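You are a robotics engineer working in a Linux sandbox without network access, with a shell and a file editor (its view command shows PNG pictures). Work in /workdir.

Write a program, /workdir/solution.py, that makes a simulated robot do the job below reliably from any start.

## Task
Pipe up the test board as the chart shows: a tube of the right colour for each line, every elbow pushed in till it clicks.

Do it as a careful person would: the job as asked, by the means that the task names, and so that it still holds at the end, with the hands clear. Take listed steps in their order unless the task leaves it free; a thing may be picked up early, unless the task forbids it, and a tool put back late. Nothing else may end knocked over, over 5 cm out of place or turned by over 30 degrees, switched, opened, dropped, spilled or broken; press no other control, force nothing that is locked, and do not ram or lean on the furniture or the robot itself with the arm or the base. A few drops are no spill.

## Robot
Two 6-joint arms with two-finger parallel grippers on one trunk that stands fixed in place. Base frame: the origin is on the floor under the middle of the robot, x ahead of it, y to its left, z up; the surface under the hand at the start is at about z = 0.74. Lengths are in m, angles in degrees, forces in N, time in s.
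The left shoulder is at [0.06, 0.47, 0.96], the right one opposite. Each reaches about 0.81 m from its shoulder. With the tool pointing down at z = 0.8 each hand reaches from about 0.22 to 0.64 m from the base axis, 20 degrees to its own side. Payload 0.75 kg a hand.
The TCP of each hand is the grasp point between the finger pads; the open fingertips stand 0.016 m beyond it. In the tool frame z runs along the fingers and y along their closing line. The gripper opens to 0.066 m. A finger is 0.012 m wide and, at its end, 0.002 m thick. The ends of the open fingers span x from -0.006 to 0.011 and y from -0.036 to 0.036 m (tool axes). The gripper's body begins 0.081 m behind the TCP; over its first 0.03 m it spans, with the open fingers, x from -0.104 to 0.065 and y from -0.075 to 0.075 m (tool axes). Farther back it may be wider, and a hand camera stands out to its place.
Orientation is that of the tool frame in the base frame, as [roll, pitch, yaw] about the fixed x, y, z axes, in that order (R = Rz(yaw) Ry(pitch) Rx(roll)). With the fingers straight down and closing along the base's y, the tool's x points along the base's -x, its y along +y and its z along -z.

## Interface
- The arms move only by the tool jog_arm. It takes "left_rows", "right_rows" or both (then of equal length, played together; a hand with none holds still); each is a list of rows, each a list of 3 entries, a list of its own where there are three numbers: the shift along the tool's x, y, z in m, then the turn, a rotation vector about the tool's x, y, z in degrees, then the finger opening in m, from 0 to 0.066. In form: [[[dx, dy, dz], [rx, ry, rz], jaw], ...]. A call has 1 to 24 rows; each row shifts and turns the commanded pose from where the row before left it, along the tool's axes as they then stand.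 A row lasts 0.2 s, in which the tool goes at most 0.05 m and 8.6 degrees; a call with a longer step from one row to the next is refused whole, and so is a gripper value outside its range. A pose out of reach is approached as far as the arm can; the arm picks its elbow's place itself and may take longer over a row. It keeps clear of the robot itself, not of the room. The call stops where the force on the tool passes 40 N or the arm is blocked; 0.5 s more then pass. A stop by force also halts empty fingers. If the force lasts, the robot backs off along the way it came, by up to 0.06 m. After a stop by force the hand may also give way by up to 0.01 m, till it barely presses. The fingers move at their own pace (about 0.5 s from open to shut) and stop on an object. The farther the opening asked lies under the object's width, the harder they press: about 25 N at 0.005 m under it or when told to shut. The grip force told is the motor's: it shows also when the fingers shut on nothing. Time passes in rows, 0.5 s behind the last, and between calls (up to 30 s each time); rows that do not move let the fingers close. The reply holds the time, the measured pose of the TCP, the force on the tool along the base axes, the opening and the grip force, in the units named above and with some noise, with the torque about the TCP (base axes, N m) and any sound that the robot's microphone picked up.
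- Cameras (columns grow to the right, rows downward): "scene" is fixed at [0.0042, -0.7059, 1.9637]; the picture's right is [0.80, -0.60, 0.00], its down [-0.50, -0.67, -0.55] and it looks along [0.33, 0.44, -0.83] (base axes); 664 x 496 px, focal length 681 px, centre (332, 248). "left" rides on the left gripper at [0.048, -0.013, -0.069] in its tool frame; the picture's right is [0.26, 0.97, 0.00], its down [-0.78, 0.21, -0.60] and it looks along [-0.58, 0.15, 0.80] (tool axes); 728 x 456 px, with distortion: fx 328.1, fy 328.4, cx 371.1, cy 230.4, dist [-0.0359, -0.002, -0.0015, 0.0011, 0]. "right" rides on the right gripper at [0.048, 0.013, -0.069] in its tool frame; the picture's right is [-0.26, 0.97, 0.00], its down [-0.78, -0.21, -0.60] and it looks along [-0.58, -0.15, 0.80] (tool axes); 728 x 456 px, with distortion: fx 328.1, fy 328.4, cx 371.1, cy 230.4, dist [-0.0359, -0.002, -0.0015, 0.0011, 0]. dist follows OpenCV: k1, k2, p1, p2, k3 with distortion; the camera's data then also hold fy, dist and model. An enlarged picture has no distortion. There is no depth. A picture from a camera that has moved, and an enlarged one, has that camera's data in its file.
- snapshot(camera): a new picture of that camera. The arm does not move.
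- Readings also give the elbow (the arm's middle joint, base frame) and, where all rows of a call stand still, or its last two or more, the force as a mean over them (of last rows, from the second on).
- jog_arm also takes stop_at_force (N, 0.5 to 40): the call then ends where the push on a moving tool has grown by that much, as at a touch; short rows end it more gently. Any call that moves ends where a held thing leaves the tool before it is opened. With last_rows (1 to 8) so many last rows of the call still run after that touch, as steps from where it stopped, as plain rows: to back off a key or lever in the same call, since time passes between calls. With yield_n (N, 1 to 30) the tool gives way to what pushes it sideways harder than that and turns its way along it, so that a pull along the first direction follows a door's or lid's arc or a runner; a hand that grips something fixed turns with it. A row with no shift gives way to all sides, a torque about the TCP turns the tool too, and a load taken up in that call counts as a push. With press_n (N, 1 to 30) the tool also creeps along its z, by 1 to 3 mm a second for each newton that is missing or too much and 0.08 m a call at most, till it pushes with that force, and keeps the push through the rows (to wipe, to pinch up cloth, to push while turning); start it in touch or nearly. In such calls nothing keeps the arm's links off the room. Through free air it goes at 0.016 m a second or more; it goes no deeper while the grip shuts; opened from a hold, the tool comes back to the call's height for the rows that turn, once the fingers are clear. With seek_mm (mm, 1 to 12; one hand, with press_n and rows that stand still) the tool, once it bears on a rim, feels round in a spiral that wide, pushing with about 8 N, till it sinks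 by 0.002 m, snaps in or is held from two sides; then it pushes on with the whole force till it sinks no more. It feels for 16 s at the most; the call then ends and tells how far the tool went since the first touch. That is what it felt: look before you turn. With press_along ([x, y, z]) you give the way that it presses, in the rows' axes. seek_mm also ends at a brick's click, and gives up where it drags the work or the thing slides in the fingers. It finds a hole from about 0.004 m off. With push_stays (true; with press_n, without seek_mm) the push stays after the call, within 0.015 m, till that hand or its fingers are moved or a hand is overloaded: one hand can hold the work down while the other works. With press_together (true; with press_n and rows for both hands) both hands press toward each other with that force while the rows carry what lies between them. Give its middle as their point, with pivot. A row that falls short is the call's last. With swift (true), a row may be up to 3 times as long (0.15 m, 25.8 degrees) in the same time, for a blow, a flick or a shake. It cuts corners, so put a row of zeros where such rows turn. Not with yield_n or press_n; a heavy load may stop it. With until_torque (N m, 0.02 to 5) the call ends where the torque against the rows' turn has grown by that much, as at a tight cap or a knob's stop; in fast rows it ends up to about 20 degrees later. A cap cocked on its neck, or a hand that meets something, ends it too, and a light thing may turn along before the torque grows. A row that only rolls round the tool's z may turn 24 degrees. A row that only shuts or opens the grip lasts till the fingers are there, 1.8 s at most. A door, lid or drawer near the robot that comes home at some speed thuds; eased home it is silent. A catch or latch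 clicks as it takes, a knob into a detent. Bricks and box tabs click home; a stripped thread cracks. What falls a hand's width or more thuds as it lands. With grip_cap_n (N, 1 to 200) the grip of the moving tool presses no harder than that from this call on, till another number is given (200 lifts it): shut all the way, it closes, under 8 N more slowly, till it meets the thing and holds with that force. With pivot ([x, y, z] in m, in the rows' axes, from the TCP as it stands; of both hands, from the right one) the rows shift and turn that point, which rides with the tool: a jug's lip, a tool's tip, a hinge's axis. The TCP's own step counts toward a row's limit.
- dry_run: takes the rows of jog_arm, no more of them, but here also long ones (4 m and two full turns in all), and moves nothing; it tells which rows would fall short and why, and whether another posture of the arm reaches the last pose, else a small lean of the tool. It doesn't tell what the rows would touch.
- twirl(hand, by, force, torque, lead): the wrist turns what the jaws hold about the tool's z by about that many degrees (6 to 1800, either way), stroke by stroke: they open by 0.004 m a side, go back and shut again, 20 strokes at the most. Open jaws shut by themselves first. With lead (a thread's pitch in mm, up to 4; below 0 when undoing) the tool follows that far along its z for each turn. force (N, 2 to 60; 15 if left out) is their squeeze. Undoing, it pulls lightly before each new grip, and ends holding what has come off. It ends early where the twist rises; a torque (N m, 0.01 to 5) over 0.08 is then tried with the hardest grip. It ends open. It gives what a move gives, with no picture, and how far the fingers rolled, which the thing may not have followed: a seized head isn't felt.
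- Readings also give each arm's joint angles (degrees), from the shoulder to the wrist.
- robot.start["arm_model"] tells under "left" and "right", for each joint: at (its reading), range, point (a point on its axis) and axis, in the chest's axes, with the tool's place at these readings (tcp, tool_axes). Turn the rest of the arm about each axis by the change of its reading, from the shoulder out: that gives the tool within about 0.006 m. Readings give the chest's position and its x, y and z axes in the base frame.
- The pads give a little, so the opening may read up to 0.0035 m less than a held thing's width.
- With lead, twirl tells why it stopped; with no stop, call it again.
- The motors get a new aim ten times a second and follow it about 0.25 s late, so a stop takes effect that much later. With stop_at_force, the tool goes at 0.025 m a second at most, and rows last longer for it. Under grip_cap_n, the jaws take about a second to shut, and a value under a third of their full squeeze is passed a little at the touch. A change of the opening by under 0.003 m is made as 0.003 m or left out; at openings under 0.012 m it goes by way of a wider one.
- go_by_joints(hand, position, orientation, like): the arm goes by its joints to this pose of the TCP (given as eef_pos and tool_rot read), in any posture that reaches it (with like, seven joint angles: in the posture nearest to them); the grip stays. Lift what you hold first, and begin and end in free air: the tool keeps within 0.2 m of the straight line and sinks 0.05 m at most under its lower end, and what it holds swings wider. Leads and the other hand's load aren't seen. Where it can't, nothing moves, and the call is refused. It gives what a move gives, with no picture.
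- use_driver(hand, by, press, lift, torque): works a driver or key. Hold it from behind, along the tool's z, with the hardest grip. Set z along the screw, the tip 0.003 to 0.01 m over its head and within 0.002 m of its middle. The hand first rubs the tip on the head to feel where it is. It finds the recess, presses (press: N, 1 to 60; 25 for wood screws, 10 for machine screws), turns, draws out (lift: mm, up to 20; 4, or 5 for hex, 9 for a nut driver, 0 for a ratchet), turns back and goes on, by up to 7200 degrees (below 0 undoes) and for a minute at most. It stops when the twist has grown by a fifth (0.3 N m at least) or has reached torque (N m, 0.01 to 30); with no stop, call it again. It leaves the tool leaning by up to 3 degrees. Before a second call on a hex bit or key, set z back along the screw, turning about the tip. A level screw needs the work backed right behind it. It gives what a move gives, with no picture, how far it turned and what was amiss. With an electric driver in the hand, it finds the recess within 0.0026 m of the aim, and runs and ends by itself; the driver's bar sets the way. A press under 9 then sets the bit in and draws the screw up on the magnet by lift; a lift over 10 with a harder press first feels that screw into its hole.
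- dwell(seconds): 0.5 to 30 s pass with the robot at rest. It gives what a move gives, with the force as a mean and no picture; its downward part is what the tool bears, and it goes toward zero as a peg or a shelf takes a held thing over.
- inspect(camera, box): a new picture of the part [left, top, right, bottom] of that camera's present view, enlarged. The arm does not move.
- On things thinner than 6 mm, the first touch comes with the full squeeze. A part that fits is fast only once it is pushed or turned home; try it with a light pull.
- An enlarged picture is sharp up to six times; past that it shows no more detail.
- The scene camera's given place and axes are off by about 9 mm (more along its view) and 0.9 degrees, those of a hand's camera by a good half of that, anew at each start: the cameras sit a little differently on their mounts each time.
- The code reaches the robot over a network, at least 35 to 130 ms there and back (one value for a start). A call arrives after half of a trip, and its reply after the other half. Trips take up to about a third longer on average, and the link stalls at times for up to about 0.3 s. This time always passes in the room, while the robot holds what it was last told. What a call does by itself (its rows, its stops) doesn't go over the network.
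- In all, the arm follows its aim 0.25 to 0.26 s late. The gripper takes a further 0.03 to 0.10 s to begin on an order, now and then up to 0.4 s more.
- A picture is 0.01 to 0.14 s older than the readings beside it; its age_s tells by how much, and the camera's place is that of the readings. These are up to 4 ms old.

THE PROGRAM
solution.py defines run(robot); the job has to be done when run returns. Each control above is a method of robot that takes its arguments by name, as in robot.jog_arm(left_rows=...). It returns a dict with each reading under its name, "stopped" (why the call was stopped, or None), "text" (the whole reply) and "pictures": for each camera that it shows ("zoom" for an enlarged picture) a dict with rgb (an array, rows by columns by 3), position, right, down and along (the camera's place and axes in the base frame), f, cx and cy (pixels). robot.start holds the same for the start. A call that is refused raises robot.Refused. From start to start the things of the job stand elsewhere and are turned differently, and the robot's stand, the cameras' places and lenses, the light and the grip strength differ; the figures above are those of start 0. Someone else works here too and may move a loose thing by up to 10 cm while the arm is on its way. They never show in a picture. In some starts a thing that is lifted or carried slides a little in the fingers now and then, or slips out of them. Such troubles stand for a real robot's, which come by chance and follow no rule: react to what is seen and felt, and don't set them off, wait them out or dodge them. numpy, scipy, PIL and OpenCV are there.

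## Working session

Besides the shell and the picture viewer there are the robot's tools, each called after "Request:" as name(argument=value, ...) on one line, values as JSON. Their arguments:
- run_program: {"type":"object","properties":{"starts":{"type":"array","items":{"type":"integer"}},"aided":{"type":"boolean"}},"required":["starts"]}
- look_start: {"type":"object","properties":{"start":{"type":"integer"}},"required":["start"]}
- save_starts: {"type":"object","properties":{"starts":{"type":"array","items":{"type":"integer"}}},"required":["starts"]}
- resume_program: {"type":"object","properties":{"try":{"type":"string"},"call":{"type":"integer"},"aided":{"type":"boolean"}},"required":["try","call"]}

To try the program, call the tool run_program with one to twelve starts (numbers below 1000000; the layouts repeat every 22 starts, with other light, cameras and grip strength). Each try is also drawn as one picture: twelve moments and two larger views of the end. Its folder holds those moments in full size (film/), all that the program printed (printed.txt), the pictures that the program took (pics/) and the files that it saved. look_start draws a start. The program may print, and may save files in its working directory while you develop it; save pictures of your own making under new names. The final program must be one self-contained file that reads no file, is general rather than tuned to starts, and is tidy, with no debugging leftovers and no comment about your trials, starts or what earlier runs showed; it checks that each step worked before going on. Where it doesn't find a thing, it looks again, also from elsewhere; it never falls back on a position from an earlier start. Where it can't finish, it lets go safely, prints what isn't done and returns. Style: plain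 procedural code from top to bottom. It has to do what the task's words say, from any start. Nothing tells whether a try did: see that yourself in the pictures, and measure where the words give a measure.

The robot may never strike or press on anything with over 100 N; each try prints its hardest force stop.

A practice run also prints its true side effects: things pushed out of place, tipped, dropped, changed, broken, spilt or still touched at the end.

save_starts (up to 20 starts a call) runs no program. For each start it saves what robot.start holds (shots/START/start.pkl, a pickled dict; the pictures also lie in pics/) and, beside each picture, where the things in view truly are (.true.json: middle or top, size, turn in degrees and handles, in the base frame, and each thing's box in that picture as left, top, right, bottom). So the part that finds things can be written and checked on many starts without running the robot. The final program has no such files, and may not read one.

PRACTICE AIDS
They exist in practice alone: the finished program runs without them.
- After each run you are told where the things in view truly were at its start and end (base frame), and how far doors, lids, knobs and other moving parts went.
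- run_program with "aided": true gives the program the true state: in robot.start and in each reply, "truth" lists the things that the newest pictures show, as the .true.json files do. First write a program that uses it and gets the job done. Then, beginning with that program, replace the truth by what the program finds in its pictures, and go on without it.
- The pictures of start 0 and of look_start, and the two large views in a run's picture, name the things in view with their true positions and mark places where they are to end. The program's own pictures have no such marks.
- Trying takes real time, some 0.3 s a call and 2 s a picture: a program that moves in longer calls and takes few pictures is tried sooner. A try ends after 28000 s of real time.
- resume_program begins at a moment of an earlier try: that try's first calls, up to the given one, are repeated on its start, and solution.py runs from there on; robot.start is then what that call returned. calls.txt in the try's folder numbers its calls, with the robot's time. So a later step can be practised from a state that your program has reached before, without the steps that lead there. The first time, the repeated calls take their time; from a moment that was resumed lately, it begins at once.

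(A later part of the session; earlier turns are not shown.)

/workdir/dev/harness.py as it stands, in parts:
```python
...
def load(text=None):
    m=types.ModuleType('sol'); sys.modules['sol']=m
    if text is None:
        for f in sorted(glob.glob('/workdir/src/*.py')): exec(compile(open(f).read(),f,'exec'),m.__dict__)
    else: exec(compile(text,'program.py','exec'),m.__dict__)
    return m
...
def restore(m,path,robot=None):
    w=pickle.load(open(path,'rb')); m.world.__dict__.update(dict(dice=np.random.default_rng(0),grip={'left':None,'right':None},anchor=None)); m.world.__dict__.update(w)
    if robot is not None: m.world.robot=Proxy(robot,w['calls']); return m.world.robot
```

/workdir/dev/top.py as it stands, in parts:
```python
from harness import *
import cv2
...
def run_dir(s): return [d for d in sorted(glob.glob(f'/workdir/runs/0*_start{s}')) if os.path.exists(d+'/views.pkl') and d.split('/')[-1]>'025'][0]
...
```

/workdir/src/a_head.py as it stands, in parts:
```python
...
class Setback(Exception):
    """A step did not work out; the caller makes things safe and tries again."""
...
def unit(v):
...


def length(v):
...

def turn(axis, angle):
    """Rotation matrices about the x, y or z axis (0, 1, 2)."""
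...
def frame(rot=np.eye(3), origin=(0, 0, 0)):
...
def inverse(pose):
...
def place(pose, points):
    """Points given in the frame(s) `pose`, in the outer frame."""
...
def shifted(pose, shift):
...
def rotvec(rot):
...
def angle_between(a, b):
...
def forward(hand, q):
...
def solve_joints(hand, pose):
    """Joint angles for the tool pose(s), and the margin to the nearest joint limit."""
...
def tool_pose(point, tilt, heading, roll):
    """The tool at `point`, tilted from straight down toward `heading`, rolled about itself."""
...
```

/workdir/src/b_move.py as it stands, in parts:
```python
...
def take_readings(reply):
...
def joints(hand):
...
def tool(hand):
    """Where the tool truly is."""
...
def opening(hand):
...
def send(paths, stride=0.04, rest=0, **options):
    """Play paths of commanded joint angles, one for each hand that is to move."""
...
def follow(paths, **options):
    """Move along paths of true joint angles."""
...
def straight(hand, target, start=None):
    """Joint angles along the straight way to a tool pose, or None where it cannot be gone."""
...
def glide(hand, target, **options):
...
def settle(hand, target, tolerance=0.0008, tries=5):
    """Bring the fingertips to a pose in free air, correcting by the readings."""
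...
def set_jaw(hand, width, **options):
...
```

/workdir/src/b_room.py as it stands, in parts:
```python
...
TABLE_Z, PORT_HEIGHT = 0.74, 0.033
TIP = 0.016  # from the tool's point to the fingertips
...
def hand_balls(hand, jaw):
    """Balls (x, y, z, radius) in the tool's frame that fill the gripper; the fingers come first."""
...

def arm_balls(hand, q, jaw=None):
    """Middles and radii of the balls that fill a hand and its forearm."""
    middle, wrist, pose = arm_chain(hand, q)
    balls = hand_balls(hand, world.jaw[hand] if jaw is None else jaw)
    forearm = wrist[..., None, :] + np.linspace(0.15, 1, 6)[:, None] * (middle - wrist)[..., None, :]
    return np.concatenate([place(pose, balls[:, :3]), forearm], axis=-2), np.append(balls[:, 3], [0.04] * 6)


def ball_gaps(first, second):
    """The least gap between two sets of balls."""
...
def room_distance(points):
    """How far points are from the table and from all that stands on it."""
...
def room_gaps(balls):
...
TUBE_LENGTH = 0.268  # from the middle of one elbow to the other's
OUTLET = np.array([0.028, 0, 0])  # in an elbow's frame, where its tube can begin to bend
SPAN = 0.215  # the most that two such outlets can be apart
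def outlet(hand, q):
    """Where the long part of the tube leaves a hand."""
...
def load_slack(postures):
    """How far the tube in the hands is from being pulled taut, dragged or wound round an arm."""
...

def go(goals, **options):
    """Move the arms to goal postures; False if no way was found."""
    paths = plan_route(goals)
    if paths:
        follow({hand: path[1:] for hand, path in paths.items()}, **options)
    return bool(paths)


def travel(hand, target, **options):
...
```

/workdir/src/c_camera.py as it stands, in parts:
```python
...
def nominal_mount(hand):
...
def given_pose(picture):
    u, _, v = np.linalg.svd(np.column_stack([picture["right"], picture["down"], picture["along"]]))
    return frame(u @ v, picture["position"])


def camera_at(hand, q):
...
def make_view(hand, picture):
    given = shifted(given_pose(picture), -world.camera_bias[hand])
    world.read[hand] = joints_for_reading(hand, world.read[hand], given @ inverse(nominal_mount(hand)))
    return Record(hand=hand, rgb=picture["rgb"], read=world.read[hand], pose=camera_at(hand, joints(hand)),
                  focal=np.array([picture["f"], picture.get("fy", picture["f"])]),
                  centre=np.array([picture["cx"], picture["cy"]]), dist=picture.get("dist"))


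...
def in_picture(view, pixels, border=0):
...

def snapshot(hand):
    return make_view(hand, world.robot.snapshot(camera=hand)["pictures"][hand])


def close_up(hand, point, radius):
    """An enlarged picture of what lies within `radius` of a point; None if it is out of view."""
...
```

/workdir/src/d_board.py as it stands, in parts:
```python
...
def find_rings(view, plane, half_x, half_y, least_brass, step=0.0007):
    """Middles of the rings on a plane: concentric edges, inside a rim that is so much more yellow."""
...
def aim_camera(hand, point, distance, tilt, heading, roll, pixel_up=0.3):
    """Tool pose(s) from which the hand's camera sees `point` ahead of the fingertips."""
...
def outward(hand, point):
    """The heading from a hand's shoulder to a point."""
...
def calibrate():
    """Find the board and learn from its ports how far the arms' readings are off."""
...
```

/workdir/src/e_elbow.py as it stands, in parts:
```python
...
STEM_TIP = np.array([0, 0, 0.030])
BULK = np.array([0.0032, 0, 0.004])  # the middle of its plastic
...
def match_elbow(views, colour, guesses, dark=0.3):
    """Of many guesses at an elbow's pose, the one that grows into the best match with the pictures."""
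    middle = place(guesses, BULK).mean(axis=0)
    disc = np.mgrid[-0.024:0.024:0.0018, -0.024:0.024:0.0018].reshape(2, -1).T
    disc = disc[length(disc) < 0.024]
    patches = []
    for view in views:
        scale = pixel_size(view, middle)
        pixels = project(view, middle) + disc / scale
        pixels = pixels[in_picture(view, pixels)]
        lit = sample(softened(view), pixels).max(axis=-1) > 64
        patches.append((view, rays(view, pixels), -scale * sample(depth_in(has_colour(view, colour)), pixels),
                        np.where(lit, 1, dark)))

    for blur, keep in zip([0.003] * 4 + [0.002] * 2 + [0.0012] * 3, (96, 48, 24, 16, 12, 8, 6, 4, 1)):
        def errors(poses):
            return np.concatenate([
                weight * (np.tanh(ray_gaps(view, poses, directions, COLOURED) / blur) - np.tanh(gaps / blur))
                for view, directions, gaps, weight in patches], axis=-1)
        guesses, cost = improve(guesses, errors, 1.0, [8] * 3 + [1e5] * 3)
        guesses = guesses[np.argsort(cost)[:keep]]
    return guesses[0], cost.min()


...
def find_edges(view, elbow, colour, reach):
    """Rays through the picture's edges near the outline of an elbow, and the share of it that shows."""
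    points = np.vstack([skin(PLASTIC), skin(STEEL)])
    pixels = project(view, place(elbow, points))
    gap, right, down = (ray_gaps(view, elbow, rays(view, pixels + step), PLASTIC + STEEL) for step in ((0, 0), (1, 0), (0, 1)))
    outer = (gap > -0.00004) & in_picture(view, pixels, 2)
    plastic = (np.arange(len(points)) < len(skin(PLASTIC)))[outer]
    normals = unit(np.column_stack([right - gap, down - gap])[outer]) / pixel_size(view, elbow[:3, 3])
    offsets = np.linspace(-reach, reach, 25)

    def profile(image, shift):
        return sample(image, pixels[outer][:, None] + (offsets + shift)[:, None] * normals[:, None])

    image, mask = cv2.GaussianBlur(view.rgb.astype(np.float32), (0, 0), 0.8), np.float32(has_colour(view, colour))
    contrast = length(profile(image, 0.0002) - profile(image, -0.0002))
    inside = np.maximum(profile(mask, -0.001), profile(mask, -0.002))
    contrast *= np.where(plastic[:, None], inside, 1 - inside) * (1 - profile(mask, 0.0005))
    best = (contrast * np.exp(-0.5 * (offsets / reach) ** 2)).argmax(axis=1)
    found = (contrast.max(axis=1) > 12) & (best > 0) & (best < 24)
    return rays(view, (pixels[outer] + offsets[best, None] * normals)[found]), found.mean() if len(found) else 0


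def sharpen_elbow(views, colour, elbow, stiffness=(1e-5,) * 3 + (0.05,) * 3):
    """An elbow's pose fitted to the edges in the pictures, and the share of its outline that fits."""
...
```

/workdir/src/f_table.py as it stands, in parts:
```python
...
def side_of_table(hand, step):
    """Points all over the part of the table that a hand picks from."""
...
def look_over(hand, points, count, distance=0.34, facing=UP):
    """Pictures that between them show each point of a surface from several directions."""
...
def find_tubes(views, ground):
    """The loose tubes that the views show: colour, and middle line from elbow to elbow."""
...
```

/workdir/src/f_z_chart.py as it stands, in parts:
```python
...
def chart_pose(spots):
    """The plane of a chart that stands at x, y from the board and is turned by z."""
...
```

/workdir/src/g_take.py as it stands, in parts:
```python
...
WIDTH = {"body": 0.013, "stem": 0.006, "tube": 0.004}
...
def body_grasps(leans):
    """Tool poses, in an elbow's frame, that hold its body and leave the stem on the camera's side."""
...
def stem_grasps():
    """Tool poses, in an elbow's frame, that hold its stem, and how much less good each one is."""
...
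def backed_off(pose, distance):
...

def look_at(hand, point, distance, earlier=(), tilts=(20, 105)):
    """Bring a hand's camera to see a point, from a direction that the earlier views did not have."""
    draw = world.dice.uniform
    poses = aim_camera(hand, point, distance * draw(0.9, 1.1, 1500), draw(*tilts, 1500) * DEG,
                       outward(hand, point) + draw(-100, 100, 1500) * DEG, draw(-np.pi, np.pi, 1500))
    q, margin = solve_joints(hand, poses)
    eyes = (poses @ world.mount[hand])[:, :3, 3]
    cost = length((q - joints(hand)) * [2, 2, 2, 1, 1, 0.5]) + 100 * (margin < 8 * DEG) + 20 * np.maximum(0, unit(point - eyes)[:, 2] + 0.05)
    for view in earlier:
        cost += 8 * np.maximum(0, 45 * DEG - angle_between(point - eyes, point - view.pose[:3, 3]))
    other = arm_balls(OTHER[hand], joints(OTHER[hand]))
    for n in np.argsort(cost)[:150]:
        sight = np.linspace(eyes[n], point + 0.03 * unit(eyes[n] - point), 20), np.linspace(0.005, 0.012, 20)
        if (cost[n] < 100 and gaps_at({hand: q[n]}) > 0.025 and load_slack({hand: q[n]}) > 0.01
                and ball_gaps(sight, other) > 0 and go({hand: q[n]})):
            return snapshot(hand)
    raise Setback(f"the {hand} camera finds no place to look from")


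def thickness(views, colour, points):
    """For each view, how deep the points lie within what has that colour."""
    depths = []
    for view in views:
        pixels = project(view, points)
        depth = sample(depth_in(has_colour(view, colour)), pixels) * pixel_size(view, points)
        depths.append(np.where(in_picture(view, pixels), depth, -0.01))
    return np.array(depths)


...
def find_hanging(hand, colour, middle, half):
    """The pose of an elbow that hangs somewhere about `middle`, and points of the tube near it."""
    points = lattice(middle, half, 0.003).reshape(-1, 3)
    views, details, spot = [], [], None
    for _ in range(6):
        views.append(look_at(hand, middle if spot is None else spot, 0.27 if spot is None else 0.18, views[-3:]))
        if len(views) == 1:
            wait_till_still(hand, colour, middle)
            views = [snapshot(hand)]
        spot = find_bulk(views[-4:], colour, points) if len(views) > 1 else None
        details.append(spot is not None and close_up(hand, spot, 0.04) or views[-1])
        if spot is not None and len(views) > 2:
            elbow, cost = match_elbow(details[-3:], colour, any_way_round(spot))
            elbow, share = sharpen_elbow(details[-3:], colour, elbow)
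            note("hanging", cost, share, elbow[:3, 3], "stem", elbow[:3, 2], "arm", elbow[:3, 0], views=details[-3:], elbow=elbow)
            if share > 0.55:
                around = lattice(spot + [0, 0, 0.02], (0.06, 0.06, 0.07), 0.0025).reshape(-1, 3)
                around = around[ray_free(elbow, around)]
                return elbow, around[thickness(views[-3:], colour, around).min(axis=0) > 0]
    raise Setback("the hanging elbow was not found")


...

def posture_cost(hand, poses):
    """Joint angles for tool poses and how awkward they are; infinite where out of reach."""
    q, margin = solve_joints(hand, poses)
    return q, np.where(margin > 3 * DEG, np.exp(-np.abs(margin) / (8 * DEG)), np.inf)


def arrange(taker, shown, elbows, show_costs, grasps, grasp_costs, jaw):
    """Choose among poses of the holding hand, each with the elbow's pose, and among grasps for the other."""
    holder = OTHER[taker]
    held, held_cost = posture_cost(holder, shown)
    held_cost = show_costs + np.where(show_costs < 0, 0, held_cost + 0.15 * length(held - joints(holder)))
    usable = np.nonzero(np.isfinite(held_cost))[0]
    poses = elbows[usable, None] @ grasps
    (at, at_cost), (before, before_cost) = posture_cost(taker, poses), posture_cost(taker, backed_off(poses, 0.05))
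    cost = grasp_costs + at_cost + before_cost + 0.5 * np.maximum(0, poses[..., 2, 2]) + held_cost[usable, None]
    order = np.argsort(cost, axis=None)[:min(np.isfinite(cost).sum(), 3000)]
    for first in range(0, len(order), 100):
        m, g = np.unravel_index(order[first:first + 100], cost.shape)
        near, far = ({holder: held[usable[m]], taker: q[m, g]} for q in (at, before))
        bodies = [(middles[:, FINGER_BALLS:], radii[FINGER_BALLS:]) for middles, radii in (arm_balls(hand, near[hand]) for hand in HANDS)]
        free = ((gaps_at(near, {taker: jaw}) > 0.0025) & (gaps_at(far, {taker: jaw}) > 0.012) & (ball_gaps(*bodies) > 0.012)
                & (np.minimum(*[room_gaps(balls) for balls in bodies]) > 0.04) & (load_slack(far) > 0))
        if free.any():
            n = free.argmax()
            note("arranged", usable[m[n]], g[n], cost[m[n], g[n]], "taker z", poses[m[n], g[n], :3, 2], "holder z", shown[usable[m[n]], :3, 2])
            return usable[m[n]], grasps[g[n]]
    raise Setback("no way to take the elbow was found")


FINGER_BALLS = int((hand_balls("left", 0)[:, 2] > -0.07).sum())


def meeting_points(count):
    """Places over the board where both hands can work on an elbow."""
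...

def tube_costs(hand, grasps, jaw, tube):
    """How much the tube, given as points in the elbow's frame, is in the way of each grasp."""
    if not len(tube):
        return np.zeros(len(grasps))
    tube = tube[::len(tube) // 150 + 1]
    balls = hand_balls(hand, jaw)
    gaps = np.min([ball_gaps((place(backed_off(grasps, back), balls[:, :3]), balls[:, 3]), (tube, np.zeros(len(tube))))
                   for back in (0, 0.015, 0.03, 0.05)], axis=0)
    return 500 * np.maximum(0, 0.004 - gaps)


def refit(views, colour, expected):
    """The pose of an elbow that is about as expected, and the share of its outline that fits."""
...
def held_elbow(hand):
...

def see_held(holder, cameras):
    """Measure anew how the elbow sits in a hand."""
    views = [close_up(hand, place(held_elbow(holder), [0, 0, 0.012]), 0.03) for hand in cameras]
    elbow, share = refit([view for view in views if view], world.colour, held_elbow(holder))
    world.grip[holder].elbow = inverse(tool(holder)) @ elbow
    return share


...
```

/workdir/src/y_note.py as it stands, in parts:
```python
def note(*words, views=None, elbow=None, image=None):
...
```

```bash
cd /workdir && python3 - <<'EOF'
s=open('src/b_room.py').read()
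s=s.replace("balls = hand_balls(hand, world.jaw[hand] if jaw is None else jaw)","balls = hand_balls(hand, opening(hand) if jaw is None else jaw)")
s=s.replace('''def arm_balls(hand''','''FINGER_BALLS = int((hand_balls("left", 0)[:, 2] > -0.07).sum())


def arm_balls(hand''',1)
s+='''

def posture_cost(hand, poses):
    """Joint angles for tool poses and how awkward they are; infinite where out of reach."""
    q, margin = solve_joints(hand, poses)
    return q, np.where(margin > 3 * DEG, np.exp(-np.abs(margin) / (8 * DEG)), np.inf)


def best_postures(poses, costs, room=0.02, fixed={}):
    """Numbers and joint angles of the tool poses at which all is clear, the cheapest first."""
    postures = {}
    for hand in poses:
        postures[hand], awkward = posture_cost(hand, poses[hand])
        costs = costs + awkward + 0.15 * length(postures[hand] - joints(hand))
    order = np.argsort(costs)[:min(np.isfinite(costs).sum(), 1000)]
    for first in range(0, len(order), 100):
        batch = {hand: q[order[first:first + 100]] for hand, q in postures.items()}
        both = {**{hand: q[None] for hand, q in fixed.items()}, **batch}
        clear = [room_gaps(arm_balls(hand, q)) > room for hand, q in batch.items()]
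        clear += [ball_gaps(*[arm_balls(hand, both.get(hand, joints(hand))) for hand in HANDS]) > room, load_slack(both) > 0.002]
        for n in np.nonzero(np.all(clear, axis=0))[0]:
            yield order[first + n], {**fixed, **{hand: q[n] for hand, q in batch.items()}}


def go_to_first(choices, what, **options):
    """Go to the first of the postures to which there is a way; returns its number."""
    for number, goals in itertools.islice(choices, 8):
        if go(goals, **options):
            return number
    raise Setback("no way was found to " + what)
'''
s=s.replace("def go(goals","def go(goals",1)
open('src/b_room.py','w').write(s)

s=open('src/c_camera.py').read()
s=s.replace('''    return Record(hand=hand, rgb=picture["rgb"], read=world.read[hand], pose=camera_at(hand, joints(hand)),
''','''    fingers = [[part[:FINGER_BALLS] for part in arm_balls(side, joints(side))] for side in HANDS]
    return Record(hand=hand, rgb=picture["rgb"], read=world.read[hand], pose=camera_at(hand, joints(hand)),
                  fingers=[np.concatenate(parts) for parts in zip(*fingers)],
''')
s=s.replace('''def snapshot(hand)''','''def behind_fingers(view, points):
    sights, (middles, radii) = points - view.pose[:3, 3], view.fingers
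    middles = middles - view.pose[:3, 3]
    along = np.minimum(unit(sights) @ middles.T, length(sights)[:, None])
    return np.any(length(along[..., None] * unit(sights)[:, None] - middles) < radii + 0.0012, axis=1)


def snapshot(hand)''')
open('src/c_camera.py','w').write(s)

s=open('src/e_elbow.py').read()
s=s.replace("""    outer = (gap > -0.00004) & in_picture(view, pixels, 2)
""","""    outer = (gap > -0.00004) & in_picture(view, pixels, 2)
    outer[outer] = ~behind_fingers(view, place(elbow, points[outer]))
""")
s=s.replace("contrast *= np.where(plastic[:, None], inside, 1 - inside) * (1 - profile(mask, 0.0005))","contrast *= np.where(plastic[:, None], inside * (1 - profile(mask, 0.0005)), 1 - inside)")
open('src/e_elbow.py','w').write(s)

s=open('src/g_take.py').read()
a=s.index('def look_at'); b=s.index('def thickness')
s=s[:a]+'''def view_postures(hand, point, distance, eyes_before=(), dip=15, fixed={}):
    """Postures from which a camera sees a point, about `dip` degrees below it and from a new side."""
    draw = world.dice.uniform
    poses = aim_camera(hand, point, distance * draw(0.85, 1.15, 4000), draw(10, 105, 4000) * DEG,
                       outward(hand, point) + draw(-100, 100, 4000) * DEG, draw(-np.pi, np.pi, 4000))
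    eyes = (poses @ world.mount[hand])[:, :3, 3]
    costs = 3 * (np.arcsin(unit(eyes - point)[:, 2]) - dip * DEG) ** 2
    for eye in eyes_before:
        costs += 3 * np.maximum(0, np.abs(unit(point - eyes) @ unit(point - eye)) - 0.65)
    other = arm_balls(OTHER[hand], fixed.get(OTHER[hand], joints(OTHER[hand])))
    for n, goals in best_postures({hand: poses}, costs, 0.025, fixed):
        sight = np.linspace(eyes[n], point + 0.03 * unit(eyes[n] - point), 20), np.linspace(0.005, 0.012, 20)
        if ball_gaps(sight, other) > 0:
            yield n, goals


def look_at(hand, point, distance, eyes_before=(), dip=15):
    go_to_first(view_postures(hand, point, distance, eyes_before, dip), "look at the elbow")
    return snapshot(hand)


def eye(hand):
    return camera_at(hand, joints(hand))[:3, 3]


'''+s[b:]
s=s.replace("0.27 if spot is None else 0.18, views[-3:]))","0.27 if spot is None else 0.18,\n                             [view.pose[:3, 3] for view in views[-2:]]))")
a=s.index('def posture_cost'); b=s.index('def arrange')
s=s[:a]+s[b:]
a=s.index('FINGER_BALLS = int'); b=s.index('def tube_costs')
s=s[:a]+'''def meeting_points(count, low=False):
    """Places over the board where both hands can work on an elbow; low ones for a hanging end."""
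    if world.anchor is not None:
        return world.anchor + world.dice.uniform([-0.14, -0.14, 0.07], [0.06, 0.14, 0.19], (count, 3))
    return world.dice.uniform([0.34, -0.09, 1.07], [0.47, 0.09, 1.17], (count, 3)) - 0.18 * low * UP


'''+s[b:]
a=s.index('def see_held')
s=s[:a]+'''def hold(hand, kind, elbow):
    world.grip[hand] = Record(kind=kind, elbow=elbow, outlet=place(elbow, OUTLET))


def check_grips():
    for hand in HANDS:
        if world.grip[hand] and opening(hand) < WIDTH[world.grip[hand].kind] - 0.0035 + 0.001:
            world.grip[hand] = None
            raise Setback(f"the tube slipped out of the {hand} hand")


def views_of_held(holder):
    return [close_up(hand, place(held_elbow(holder), [0, 0, 0.012]), 0.03) for hand in HANDS]


def see_held(holder, views):
    """Measure anew how the elbow sits in a hand."""
    check_grips()
    views = [view for view in views if view]
    elbow, share = sharpen_elbow(views, world.colour, held_elbow(holder))
    note("held", share, "shift", (inverse(held_elbow(holder)) @ elbow)[:3, 3] * 1000, "turn", rotvec(held_elbow(holder)[:3, :3].T @ elbow[:3, :3]) / DEG, views=views, elbow=elbow)
    if share < 0.6:
        elbow, share = max((elbow, share), refit(views, world.colour, held_elbow(holder)), key=lambda fit: fit[1])
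    if share < 0.3:
        raise Setback("the elbow is not in the fingers as it should be")
    hold(holder, world.grip[holder].kind, inverse(tool(holder)) @ elbow)


def close_on(taker, aim, grasp, kind):
    """Go in from where the hand waits, and close on the elbow whose pose `aim` gives."""
    glide(taker, backed_off(aim() @ grasp, 0.012), stride=0.015)
    settle(taker, backed_off(aim() @ grasp, 0.012), 0.002, 2)
    glide(taker, aim() @ grasp, stride=0.008)
    note("settled", settle(taker, aim() @ grasp, 0.0013, 3))
    expected = inverse(tool(taker)) @ aim()
    set_jaw(taker, 0)
    note("opening", opening(taker))
    if not -0.0028 < opening(taker) - WIDTH[kind] < 0.0012:
        let_go(taker)
        raise Setback("the fingers missed the elbow")
    expected[1, 3] = 0
    hold(taker, kind, expected)


def let_go(hand, back=0.05):
    """Open a hand and draw it back along its fingers."""
    set_jaw(hand, min(opening(hand) + 0.014, JAW_OPEN))
    world.grip[hand] = None
    for distance in (back, 0.6 * back, 0.3 * back):
        path = straight(hand, backed_off(tool(hand), distance))
        if path is not None:
            return follow({hand: path}, stride=0.02)


def take_free_end(taker, kind, grasps, costs, middle, reach):
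    """Take an elbow that hangs, or sticks out, from the other hand within `reach` of `middle`."""
    holder, jaw = OTHER[taker], WIDTH[kind] + 0.022
    hangs = world.grip[holder].kind != "tube"
    for _ in range(5):
        check_grips()
        elbow, tube = find_hanging(taker, world.colour, middle, (reach,) * 3)
        now = tool(holder)
        if hangs:
            world.hanging = elbow[:3, 3] - outlet(holder, joints(holder))
        in_way = tube_costs(taker, grasps, jaw, place(inverse(elbow), tube))
        swivel, lean = turn(2, world.dice.uniform(-np.pi, np.pi, 2000)), world.dice.normal(0, [0.4, 0.4, 0], (2000, 3))
        spots = meeting_points(2000, hangs)
        swivel[0], lean[0], spots[0] = np.eye(3), 0, elbow[:3, 3]
        turned = swivel @ Rotation.from_rotvec(lean).as_matrix()
        carried = swivel if hangs else turned
        shown = frame(turned @ now[:3, :3], spots - carried @ (elbow[:3, 3] - now[:3, 3]))
        elbows = frame(carried @ elbow[:3, :3], spots)
        choice, grasp = arrange(taker, shown, elbows, np.append(-1.5, length(lean[1:])), grasps, costs + in_way, jaw)
        if choice == 0:
            set_jaw(taker, jaw)
            travel(taker, backed_off(elbow @ grasp, 0.05))
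            return close_on(taker, lambda: shifted(elbow, tool(holder)[:3, 3] - now[:3, 3]), grasp, kind)
        park(taker)
        travel(holder, shown[choice], stride=0.02)
        middle, reach = place(elbows[choice], BULK), 0.06
    raise Setback("the elbow does not hang as needed")


def take_over(taker, kind, grasps, costs):
    """Take the elbow out of the other hand."""
    holder, jaw = OTHER[taker], WIDTH[kind] + 0.018
    set_jaw(taker, jaw)
    look_at(taker, held_elbow(holder)[:3, 3], 0.17, [eye(holder)])
    see_held(holder, views_of_held(holder))
    elbows = frame(Rotation.random(6000, random_state=world.dice).as_matrix(), meeting_points(6000))
    shown = elbows @ inverse(world.grip[holder].elbow)
    toward = -UP if world.anchor is None else unit(world.anchor - elbows[:, :3, 3])
    choice, grasp = arrange(taker, shown, elbows, 1 - np.sum(elbows[:, :3, 0] * toward, axis=1), grasps, costs, jaw)
    waiting = backed_off(elbows[choice] @ grasp, 0.05)
    if not go({holder: solve_joints(holder, shown[choice])[0], taker: solve_joints(taker, waiting)[0]}, stride=0.03):
        park(taker)
        travel(holder, shown[choice], stride=0.03)
        travel(taker, waiting)
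    see_held(holder, views_of_held(holder))
    close_on(taker, lambda: held_elbow(holder), grasp, kind)
    let_go(holder)
'''
s=s.replace("WIDTH[world.grip[hand].kind] - 0.0035 + 0.001","WIDTH[world.grip[hand].kind] - 0.0032")
open('src/g_take.py','w').write(s)
EOF
cat > src/h_pick.py <<'EOF'


# ---------------------------------------------------------------- picking a tube up

PICK_JAW = 0.022


def survey(hand):
    """Find the loose tubes on a hand's side: where they were last, or else all over it."""
    park(OTHER[hand])
    aims, ground = (side_of_table(hand, step).reshape(-1, 3) for step in (0.03, 0.004))
    known = world.tubes[hand]
    if known:
        lines = np.vstack([tube.line[::3] for tube in known])
        aims = aims[length(aims[:, None, :2] - lines[:, :2]).min(axis=1) < 0.05]
    views = look_over(hand, aims, 7 if known else 10)
    world.tubes[hand] = find_tubes(views, ground[room_distance(ground + 0.025 * UP) > 0.003])
    note("tubes", hand, *[f"{tube.colour}:{tube.score:.0f}" for tube in world.tubes[hand]])
    if known and len(world.tubes[hand]) < len(known):
        world.tubes[hand] = []
        survey(hand)


def tube_balls(tubes):
    """Balls that fill tubes and their elbows."""
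    middles = np.vstack([tube.line for tube in tubes])
    return middles, np.concatenate([np.r_[0.014, np.full(len(tube.line) - 2, 0.0025), 0.014] for tube in tubes])


def burden(tube, tubes):
    """How many of the other tubes lie on this one."""
    own, count = tube_balls([tube]), 0
    for other in tubes:
        middles, radii = tube_balls([other])
        offsets = middles - own[0][:, None]
        over = length(offsets[..., :2]) < np.maximum(radii, own[1][:, None]) + 0.002
        count += other is not tube and bool(np.any(over & (offsets[..., 2] > 0.0005)))
    return count


def finger_costs(hand, poses, jaws, others):
    """How much the balls `others` are in the way of a hand that comes down to poses and closes."""
    gaps = []
    for back, jaw in [(0.04, jaws[0]), (0.02, jaws[0])] + [(0, jaw) for jaw in jaws]:
        balls = hand_balls(hand, jaw)
        gaps.append(ball_gaps((place(backed_off(poses, back), balls[:, :3]), balls[:, 3]), others))
    return 400 * np.maximum(0, 0.004 - np.min(gaps, axis=0))


def tube_grasp(hand, tube, tubes):
    """The best way to pinch a tube near one of its elbows."""
    line = tube.line.copy()
    line[2:-2] = (line[1:-3] + 2 * line[2:-2] + line[3:-1]) / 4
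    choices = []
    for path in (line, line[::-1]):
        for n in range(4, 22):
            along = unit(path[n + 1] - path[n - 1])
            across = unit(np.cross(along, UP))
            pitch, lean, flip = (v.ravel() * DEG for v in np.meshgrid(np.arange(-45, 46, 15), np.arange(-30, 31, 15), [0, 180]))
            rot = np.column_stack([along, across, np.cross(along, across)]) @ turn(0, lean) @ turn(1, pitch) @ turn(2, flip)
            poses = frame(rot, path[n] - (TIP - 0.007) * rot[..., 2])
            balls = hand_balls(hand, PICK_JAW)
            sunk = np.maximum(0, TABLE_Z - (place(poses, balls[:, :3])[..., 2] - balls[:, 3]).min(axis=1))
            poses = backed_off(poses, sunk / np.maximum(-rot[:, 2, 2], 0.3))
            cost = (abs(STUB + (n - 1) * STEP - 0.05) / 0.03 + 300 * max(0, 0.04 - length(path[n] - path[0]))
                    + 1.5 * angle_between(path[n + 2] - path[n], path[n] - path[n - 2]) + 1.5 * pitch ** 2 + lean ** 2
                    + 2 * (1 + rot[:, 2, 2]) + 0.3 * (flip > 0) + 150 * sunk + 1500 * np.maximum(0, sunk - 0.006)
                    + posture_cost(hand, poses)[1] + posture_cost(hand, shifted(poses, 0.05 * UP))[1])
            middles, radii = tube_balls(tubes)
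            foreign = (length(middles - path[n]) > 0.02) | (length(middles[:, None] - path[n - 3:n + 6]).min(axis=1) > 0.002)
            for k in np.argsort(cost)[:4]:
                if np.isfinite(cost[k]):
                    gap = room_gaps(arm_balls(hand, solve_joints(hand, shifted(poses[k], 0.01 * UP))[0], PICK_JAW))
                    total = (cost[k] + 600 * max(0, 0.006 - gap) + world.dice.uniform(0, 0.1 + world.mishaps)
                             + finger_costs(hand, poses[k], (PICK_JAW, 0.012, 0.004), (middles[foreign], radii[foreign])))
                    choices.append(Record(cost=total, pose=poses[k], path=path, at=n, low=sunk[k] > 0.003))
    return min(choices, key=lambda choice: choice.cost, default=Record(cost=np.inf))


def tube_offset(hand, colour, grasp):
    """How far to the side of the fingers' middle the hand's camera sees the tube; None if it is gone."""
    view = close_up(hand, grasp.path[grasp.at], 0.04)
    if view is None:
        return 0
    shifts = np.arange(-0.008, 0.0081, 0.0005)
    points = grasp.path[grasp.at - 2:grasp.at + 3] + shifts[:, None, None] * grasp.pose[:3, 1]
    depth = np.minimum(thickness([view], colour, points)[0], 0.002).mean(axis=1)
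    note("offset", shifts[depth.argmax()], depth.max(), image=view.rgb[..., ::-1])
    return shifts[depth.argmax()] if depth.max() > -0.001 else None


def pick(hand, tube, grasp):
    """Pinch a tube, and peel it off the table till it hangs from the hand."""
    set_jaw(hand, PICK_JAW)
    travel(hand, backed_off(grasp.pose, 0.06))
    glide(hand, backed_off(grasp.pose, 0.025), stride=0.02)
    offset = tube_offset(hand, tube.colour, grasp)
    if offset is None:
        glide(hand, backed_off(grasp.pose, 0.06))
        raise Setback("the tube is no longer where it was")
    pose = shifted(grasp.pose, offset * grasp.pose[:3, 1])
    settle(hand, backed_off(pose, 0.015), 0.002, 2)
    glide(hand, shifted(pose, -0.002 * grasp.low * UP), stride=0.008)
    note("down", place(inverse(pose), tool(hand)[:3, 3]), grasp.low, grasp.cost)
    set_jaw(hand, 0)
    spot = place(inverse(tool(hand)), grasp.path[grasp.at]) * [1, 0, 1]
    if not 0.001 < opening(hand) < 0.0045:
        let_go(hand)
        raise Setback("the fingers missed the tube")
    along = unit(tool(hand)[:3, :3].T @ (grasp.path[grasp.at + 1] - grasp.path[grasp.at - 1]))
    grip = Record(kind="tube", outlet=spot + 0.02 * along, stub=place(inverse(tool(hand)), grasp.path[0]))
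    glide(hand, shifted(tool(hand), 0.05 * UP), stride=0.015)
    draw, far = world.dice.uniform, grasp.path[-1]
    spots = draw([0.3, -0.3, 0], [0.6, 0.3, 0], (3000, 3)) + [0, -0.2 * SIDE[hand], TABLE_Z + 0.33]
    poses = tool_pose(spots, draw(0, 70, 3000) * DEG, outward(hand, far) + draw(-1, 1, 3000), draw(-np.pi, np.pi, 3000))
    lower = posture_cost(hand, shifted(poses, -0.14 * UP))[1]
    costs = 25 * length((spots - far)[:, :2]) + lower + (poses[:, :3, :3] @ along)[:, 2]
    top = go_to_first(((n, {hand: solve_joints(hand, shifted(poses[n], -0.14 * UP))[0]})
                       for n, _ in best_postures({hand: poses}, costs)), "lift the tube", stride=0.025)
    glide(hand, poses[top], stride=0.02)
    world.grip[hand], world.hanging = grip, (STEP * grasp.at - TUBE_LENGTH + 0.015) * UP
    check_grips()


def present(hand):
    """Hold the tube over the board, with its short end toward the other hand."""
    draw, stub = world.dice.uniform, world.grip[hand].stub
    spots = meeting_points(3000)
    poses = tool_pose(spots, draw(20, 100, 3000) * DEG, outward(hand, spots.mean(axis=0)) + draw(-1, 1, 3000), draw(-np.pi, np.pi, 3000))
    poses = shifted(poses, spots - place(poses, stub))
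    wanted = unit(world.shoulder[OTHER[hand]] - spots.mean(axis=0) + 0.3 * UP)
    go_to_first(best_postures({hand: poses}, 2 * angle_between(poses[:, :3, :3] @ stub - poses[:, :3, 2] * TIP, wanted) ** 2),
                "show the tube", stride=0.025)
    return place(tool(hand), stub)
EOF
cat > src/i_insert.py <<'EOF'


# ---------------------------------------------------------------- pushing an elbow home

STIFFNESS = np.array([240, 240, 240, 90, 90, 30])  # of the joints, in N m per radian
SEATED = 0.0134  # how far the stem goes in
BEARINGS = np.arange(0, 360, 5) * DEG
LEANS = np.array([30, 35, 40]) * DEG


def mouth(port):
    return place(world.board, PORTS[port])


def seatings(hand, port, elbow):
    """Tool poses that seat an elbow, held as given, in a port, one for each bearing of its arm; and their costs."""
    seats = frame(turn(2, BEARINGS) @ turn(0, np.pi), mouth(port) + (STEM_TIP[2] - SEATED) * UP)
    poses = seats @ inverse(elbow)
    q, costs = posture_cost(hand, poses)
    middles, radii = arm_balls(hand, q, 0.026)
    gaps = room_distance(middles) - radii
    costs = costs + posture_cost(hand, shifted(poses, 0.04 * UP))[1] + 300 * np.maximum(0, 0.012 - gaps[:, FINGER_BALLS:].min(axis=1))
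    tube = place(seats, np.linspace([0.01, 0, 0], [0.07, 0, 0], 13))
    for other in PORTS:
        if other != port:
            near = np.exp(-(length((tube - mouth(other))[..., :2]) / 0.015) ** 2) * np.linspace(1, 0.3, 13)
            costs = costs + (1 if other in world.filled else 2) * near.max(axis=1)
    return poses, np.where(gaps.min(axis=1) > -0.002, costs, np.inf)


def seating_cost(hand, port, elbow):
    return seatings(hand, port, elbow)[1].min()


def stretch():
    """Draw the tube straight between the hands, to take out the bends that it has kept."""
    draw = world.dice
    middles, rot = draw.uniform([0.33, -0.06, 0.92], [0.5, 0.06, 1.15], (20000, 3)), Rotation.random(20000, random_state=draw).as_matrix()
    poses, costs = {}, 0
    for hand, way in zip(HANDS, (0, np.pi)):
        awry = draw.normal(0, 0.3, (20000, 3)) * [0, 1, 1]
        end = frame(rot @ turn(2, way), middles) @ frame(turn(0, draw.uniform(-np.pi, np.pi, 20000)), (0.0015 - SPAN / 2, 0, 0))
        poses[hand] = end @ frame(Rotation.from_rotvec(awry).as_matrix()) @ inverse(frame(origin=OUTLET)) @ inverse(world.grip[hand].elbow)
        costs = costs + 2 * length(awry) ** 2
    world.span = SPAN
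    go_to_first(best_postures(poses, costs), "straighten the tube", stride=0.025)
    world.span = SPAN - 0.015


def over_port(hand, port):
    """Bring the elbow over a port, with the other hand's camera on it; returns the seating tool pose."""
    poses, costs = seatings(hand, port, world.grip[hand].elbow)
    point = mouth(port) + 0.03 * UP

    def choices():
        for n in np.argsort(costs + world.dice.uniform(0, 0.1 + world.mishaps, len(costs)))[:30]:
            if np.isfinite(costs[n]):
                q = solve_joints(hand, shifted(poses[n], (SEATED + 0.04) * UP))[0]
                views = view_postures(OTHER[hand], point, 0.22, [camera_at(hand, q)[:3, 3]], 35, {hand: q})
                for _, goals in itertools.islice(views, 1):
                    yield n, goals
    return poses[go_to_first(choices(), "port " + port, stride=0.03)]


def aligned_on(view, port):
    """A view, shifted so that the port's ring is exactly where the board's plan has it."""
    if view is not None:
        rings = find_rings(view, frame(origin=mouth(port)), 0.016, 0.016, 0, 0.0004)
        note("ring", view.hand, rings[length(rings) < 0.004] * 1000)
        for ring in rings[length(rings) < 0.004][:1]:
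            view.pose = shifted(view.pose, -ring)
    return view


def insert(hand, port):
    """Put the held elbow's stem into a port and push it home; True once it has clicked."""
    seat = over_port(hand, port)

    def tip():
        return place(held_elbow(hand), STEM_TIP) - mouth(port)

    def upright_at(offset):
        rot = seat[:3, :3] @ world.grip[hand].elbow[:3, :3]
        arm = unit(rot[:, 0] * [1, 1, 0])
        return frame(np.column_stack([arm, np.cross(-UP, arm), -UP]), mouth(port) + offset + STEM_TIP[2] * UP) @ inverse(world.grip[hand].elbow)

    see_held(hand, views_of_held(hand))
    glide(hand, upright_at(0.014 * UP), stride=0.01)
    see_held(hand, [aligned_on(close_up(side, mouth(port) + 0.018 * UP, 0.04), port) for side in HANDS])
    for attempt in range(7):
        aim = 0.002 * (attempt > 0) * turn(2, attempt * 120 * DEG + (attempt > 3) * 60 * DEG)[:, 0]
        for height in (0.008, 0.003):
            glide(hand, upright_at(aim + height * UP), stride=0.006)
        for _ in range(8):
            if length((tip() - aim)[:2]) < 0.0012:
                break
            glide(hand, upright_at(aim + np.clip(tip()[2] - 0.0005, 0.001, 0.003) * UP), stride=0.006)
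        note("above", tip() * 1000)
        glide(hand, upright_at(tip() * [1, 1, 0] - 0.004 * UP), stride=0.003)
        for _ in range(3):
            note("down", tip() * 1000)
            if tip()[2] < -0.0028:
                break
            glide(hand, upright_at(aim - 0.0045 * UP), stride=0.003)
        if tip()[2] < -0.0022 and push_home(hand, tip, upright_at):
            return True
        glide(hand, upright_at(tip() * [1, 1, 0] + 0.008 * UP), stride=0.006)
    return False


def push_home(hand, tip, upright_at):
    """Push straight down with a growing force till the elbow clicks."""
    over = tip() * [1, 1, 0]
    lead = np.clip(world.command[hand] - world.read[hand] - sag(hand, joints(hand)), -STICTION, STICTION)

    def push(force):
        q = solve_joints(hand, upright_at(over + tip()[2] * UP))[0]
        heights = place(forward(hand, q + np.vstack([np.zeros(6), 1e-5 * np.eye(6)])) @ world.grip[hand].elbow, STEM_TIP)[:, 2]
        lean = (heights[0] - heights[1:]) / 1e-5 * force / STIFFNESS
        reply = send({hand: (q - world.offset[hand] + sag(hand, q) + np.sign(force) * lead + lean)[None]}, stride=0.006, rest=2)
        note("push", force, tip() * 1000, reply[hand + "_ft_force"])
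        return reply

    for force in (4, 7, 10, 13, 16, 20, 24, 28):
        reply = push(force)
        if "snap" in str(reply.get("heard")):
            push(force)
            push(0)
            return True
        if reply["stopped"] or (force >= 10 and tip()[2] > -0.004):
            break
    push(0)
    return False


def leave(hand, port):
    """Let go of a seated elbow and rise from it."""
    set_jaw(hand, 0.026)
    world.grip[hand] = None
    world.filled.add(port)
    glide(hand, shifted(tool(hand), 0.05 * UP), stride=0.02)
EOF
cat > src/z_main.py <<'EOF'


# ---------------------------------------------------------------- the job

def park(hand):
    travel(hand, tool_pose([0.33, -0.42 * SIDE[hand], 1.02], 10 * DEG, 0, 0))


def seating_grasps(hand, port):
    """The grasps on an elbow's body with which a hand can seat it in a port, and their costs."""
    grasps = body_grasps(LEANS)
    return grasps, np.array([seating_cost(hand, port, inverse(grasp)) for grasp in grasps])


def inserter_for(line, picker):
    """The hand that is to push a line's elbows in: the one that reaches both its ports the better."""
    return min(HANDS, key=lambda hand: sum(seating_grasps(hand, port)[1].min() for port in line.ports) + 0.3 * (hand == picker))


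def hand_to(inserter, port):
    """Pass the elbow back and forth till the inserter holds its body so that it can go into the port."""
    helper = OTHER[inserter]
    for _ in range(6):
        if world.grip[helper]:
            take_over(inserter, "body", *seating_grasps(inserter, port))
        elif seating_cost(inserter, port, world.grip[inserter].elbow) > seating_grasps(inserter, port)[1].min() + 2:
            take_over(helper, "stem", *stem_grasps())
        else:
            return
    raise Setback("the elbow could not be passed to the hand that seats it")


def take_short_end(picker, inserter, port):
    taker, middle = OTHER[picker], present(picker)
    if taker == inserter:
        grasps, costs = seating_grasps(inserter, port)
        others = body_grasps(np.array([-110, -80, -50, -25, 20, 60, 85, 110]) * DEG)
        take_free_end(taker, "body", np.concatenate([grasps, others]), np.append(costs - costs.min(), [2.5] * len(others)), middle, 0.06)
    else:
        take_free_end(taker, "stem", *stem_grasps(), middle, 0.06)
    let_go(picker)
    world.hanging = -0.24 * UP


def take_other_end(helper):
    holder = OTHER[helper]
    take_free_end(helper, "stem", *stem_grasps(), outlet(holder, joints(holder)) - 0.2 * UP, 0.085)


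def next_tube(lines):
    """The hand, tube, grasp and line to go on with: a tube that lies on top and is easy to take."""
    options = []
    for hand in HANDS:
        tubes = world.tubes[hand]
        for tube in tubes:
            wanted = [line for line in lines if line.colour == tube.colour]
            if wanted:
                grasp = tube_grasp(hand, tube, tubes)
                cost = grasp.cost + 4 * burden(tube, tubes) + max(0, -tube.score - 5) + 0.5 * lines.index(wanted[0])
                options.append((cost, hand, tube, grasp, wanted[0]))
    return min(options, key=lambda option: option[0])[1:]


def begin(robot):
    start = robot.start
    world.robot = robot
    world.shoulder = {hand: np.round(start["chest position"], 3) + start["arm_model"][hand]["point"][1] for hand in HANDS}
    world.offset = {hand: np.zeros(6) for hand in HANDS}
    world.mount = {hand: nominal_mount(hand) for hand in HANDS}
    world.calibration = np.zeros(28)
    world.board = frame(turn(2, -np.pi / 2), [0.46, -0.03, TABLE_Z + PORT_HEIGHT])
    world.chart = chart_pose(np.array([0, 0.17, 0])), (-0.36, -0.17, -0.3), (0.36, 0.15, 0)
    world.read = {}
    world.dice = np.random.default_rng(0)
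    world.grip = {hand: None for hand in HANDS}
    world.tubes = {hand: [] for hand in HANDS}
    world.anchor, world.span, world.filled, world.mishaps = None, SPAN - 0.015, set(), 0
    take_readings(start)
    world.command = dict(world.read)
    world.jaw = {hand: JAW_OPEN for hand in HANDS}
    world.camera_bias = {hand: start["pictures"][hand]["position"] - (tool(hand) @ world.mount[hand])[:3, 3]
                         for hand in HANDS}
    world.lens = {hand: make_view(hand, start["pictures"][hand]) for hand in HANDS}


def run(robot):
    begin(robot)
    calibrate()
EOF
cat > tmp/t.py <<'EOF'
from top import *
m=load(); globals().update({k:v for k,v in m.__dict__.items() if k not in('run','time') and not k.startswith('__')}); m.note=lambda *a,**k:None
restore(m,run_dir(12)+'/end.pkl'); world.chart=chart_pose(np.array([0.032,0.22,-0.04])),(-0.21,-0.17,-0.3),(0.225,0.15,0); world.filled=set(); world.mishaps=0
for s in (0,4,7,12,13,15):
    restore(m,run_dir(s)+'/end.pkl'); print(s,world.board[:3,3])
    for h in HANDS:
        out=[]
        for p in PORTS:
            c=np.array([seatings(h,p,inverse(g))[1] for g in body_grasps(LEANS)]); k=np.unravel_index(c.argmin(),c.shape)
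            out.append(f'{p}:{c.min():.1f}@{(BEARINGS[k[1]]/DEG+90)%360:.0f}/{LEANS[k[0]]/DEG:.0f}' if np.isfinite(c.min()) else p+':-')
        print(' ',h[0],*out)
EOF
dev/py tmp/t.py
```

```text
0 [ 0.5011 -0.0895  0.7731]
  l 1:0.3@60/40 2:0.2@45/30 3:0.2@15/30 G:- C:- X:0.5@50/40 A:0.9@45/40 B:- P:- UP:- IN:0.3@45/30 OUT:0.4@45/35 AUX:0.5@35/40 DOWN:-
  r 1:0.6@135/40 2:0.3@125/35 3:0.2@165/30 G:0.4@130/35 C:0.1@155/30 X:0.2@115/30 A:0.2@90/40 B:0.1@90/30 P:0.1@80/35 UP:0.1@65/30 IN:0.2@200/30 OUT:0.3@55/30 AUX:0.1@50/30 DOWN:0.0@55/30
4 [ 0.4572 -0.036   0.7732]
  l 1:0.1@75/30 2:0.2@340/30 3:0.1@320/30 G:0.3@50/35 C:- X:0.2@65/30 A:0.2@60/35 B:0.3@60/40 P:0.4@35/40 UP:- IN:0.3@110/30 OUT:0.3@55/30 AUX:0.2@45/30 DOWN:0.6@30/40
  r 1:0.8@140/40 2:0.3@160/40 3:0.2@130/35 G:0.4@150/40 C:0.1@90/30 X:0.2@115/35 A:0.2@95/40 B:0.1@100/30 P:0.1@90/35 UP:0.1@65/30 IN:0.1@115/30 OUT:0.3@105/30 AUX:0.2@55/30 DOWN:0.0@215/30
7 [ 0.5017 -0.0854  0.7734]
  l 1:0.3@65/40 2:0.2@55/30 3:0.2@15/30 G:- C:- X:0.4@55/40 A:0.8@45/40 B:- P:- UP:- IN:0.2@50/30 OUT:0.3@45/35 AUX:0.4@35/40 DOWN:-
  r 1:0.6@135/40 2:0.3@150/35 3:0.2@160/30 G:0.4@115/40 C:0.1@85/30 X:0.2@115/30 A:0.2@90/40 B:0.1@90/30 P:0.1@80/35 UP:0.1@65/30 IN:0.2@200/30 OUT:0.3@55/30 AUX:0.1@50/30 DOWN:0.0@55/30
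12 [0.499  0.0194 0.7732]
  l 1:0.1@85/30 2:0.2@120/30 3:0.1@125/30 G:0.3@35/35 C:- X:0.3@70/30 A:0.2@75/35 B:0.3@65/35 P:0.4@35/35 UP:0.8@40/40 IN:0.2@110/30 OUT:0.3@80/30 AUX:0.2@350/40 DOWN:0.4@15/40
  r 1:- 2:- 3:0.9@150/40 G:- C:0.2@100/40 X:0.8@125/40 A:0.6@135/35 B:0.3@110/40 P:0.2@105/35 UP:0.3@70/30 IN:0.3@120/40 OUT:0.3@125/30 AUX:0.3@110/30 DOWN:0.2@210/30
13 [ 0.461  -0.0812  0.7733]
  l 1:0.2@55/30 2:0.2@65/30 3:0.2@325/30 G:0.5@45/40 C:- X:0.3@65/40 A:0.4@55/40 B:0.8@45/40 P:- UP:- IN:0.3@55/30 OUT:0.3@45/30 AUX:0.3@35/35 DOWN:-
  r 1:0.3@150/40 2:0.2@160/35 3:0.1@170/30 G:0.2@120/35 C:0.1@160/30 X:0.1@115/30 A:0.1@90/40 B:0.1@90/30 P:0.1@80/30 UP:0.0@65/30 IN:0.1@200/30 OUT:0.2@230/30 AUX:0.1@50/30 DOWN:0.0@50/30
15 [ 0.4571 -0.0291  0.7733]
  l 1:0.1@80/30 2:0.1@340/30 3:0.1@320/30 G:0.2@30/35 C:- X:0.2@70/30 A:0.2@65/35 B:0.3@60/40 P:0.4@25/40 UP:- IN:0.2@110/30 OUT:0.3@60/30 AUX:0.2@50/30 DOWN:0.5@30/40
  r 1:0.9@140/40 2:0.3@155/40 3:0.2@165/35 G:0.4@130/40 C:0.1@95/30 X:0.2@120/35 A:0.2@95/40 B:0.1@100/35 P:0.1@95/30 UP:0.1@65/30 IN:0.1@115/30 OUT:0.3@105/30 AUX:0.2@55/30 DOWN:0.0@215/30
```

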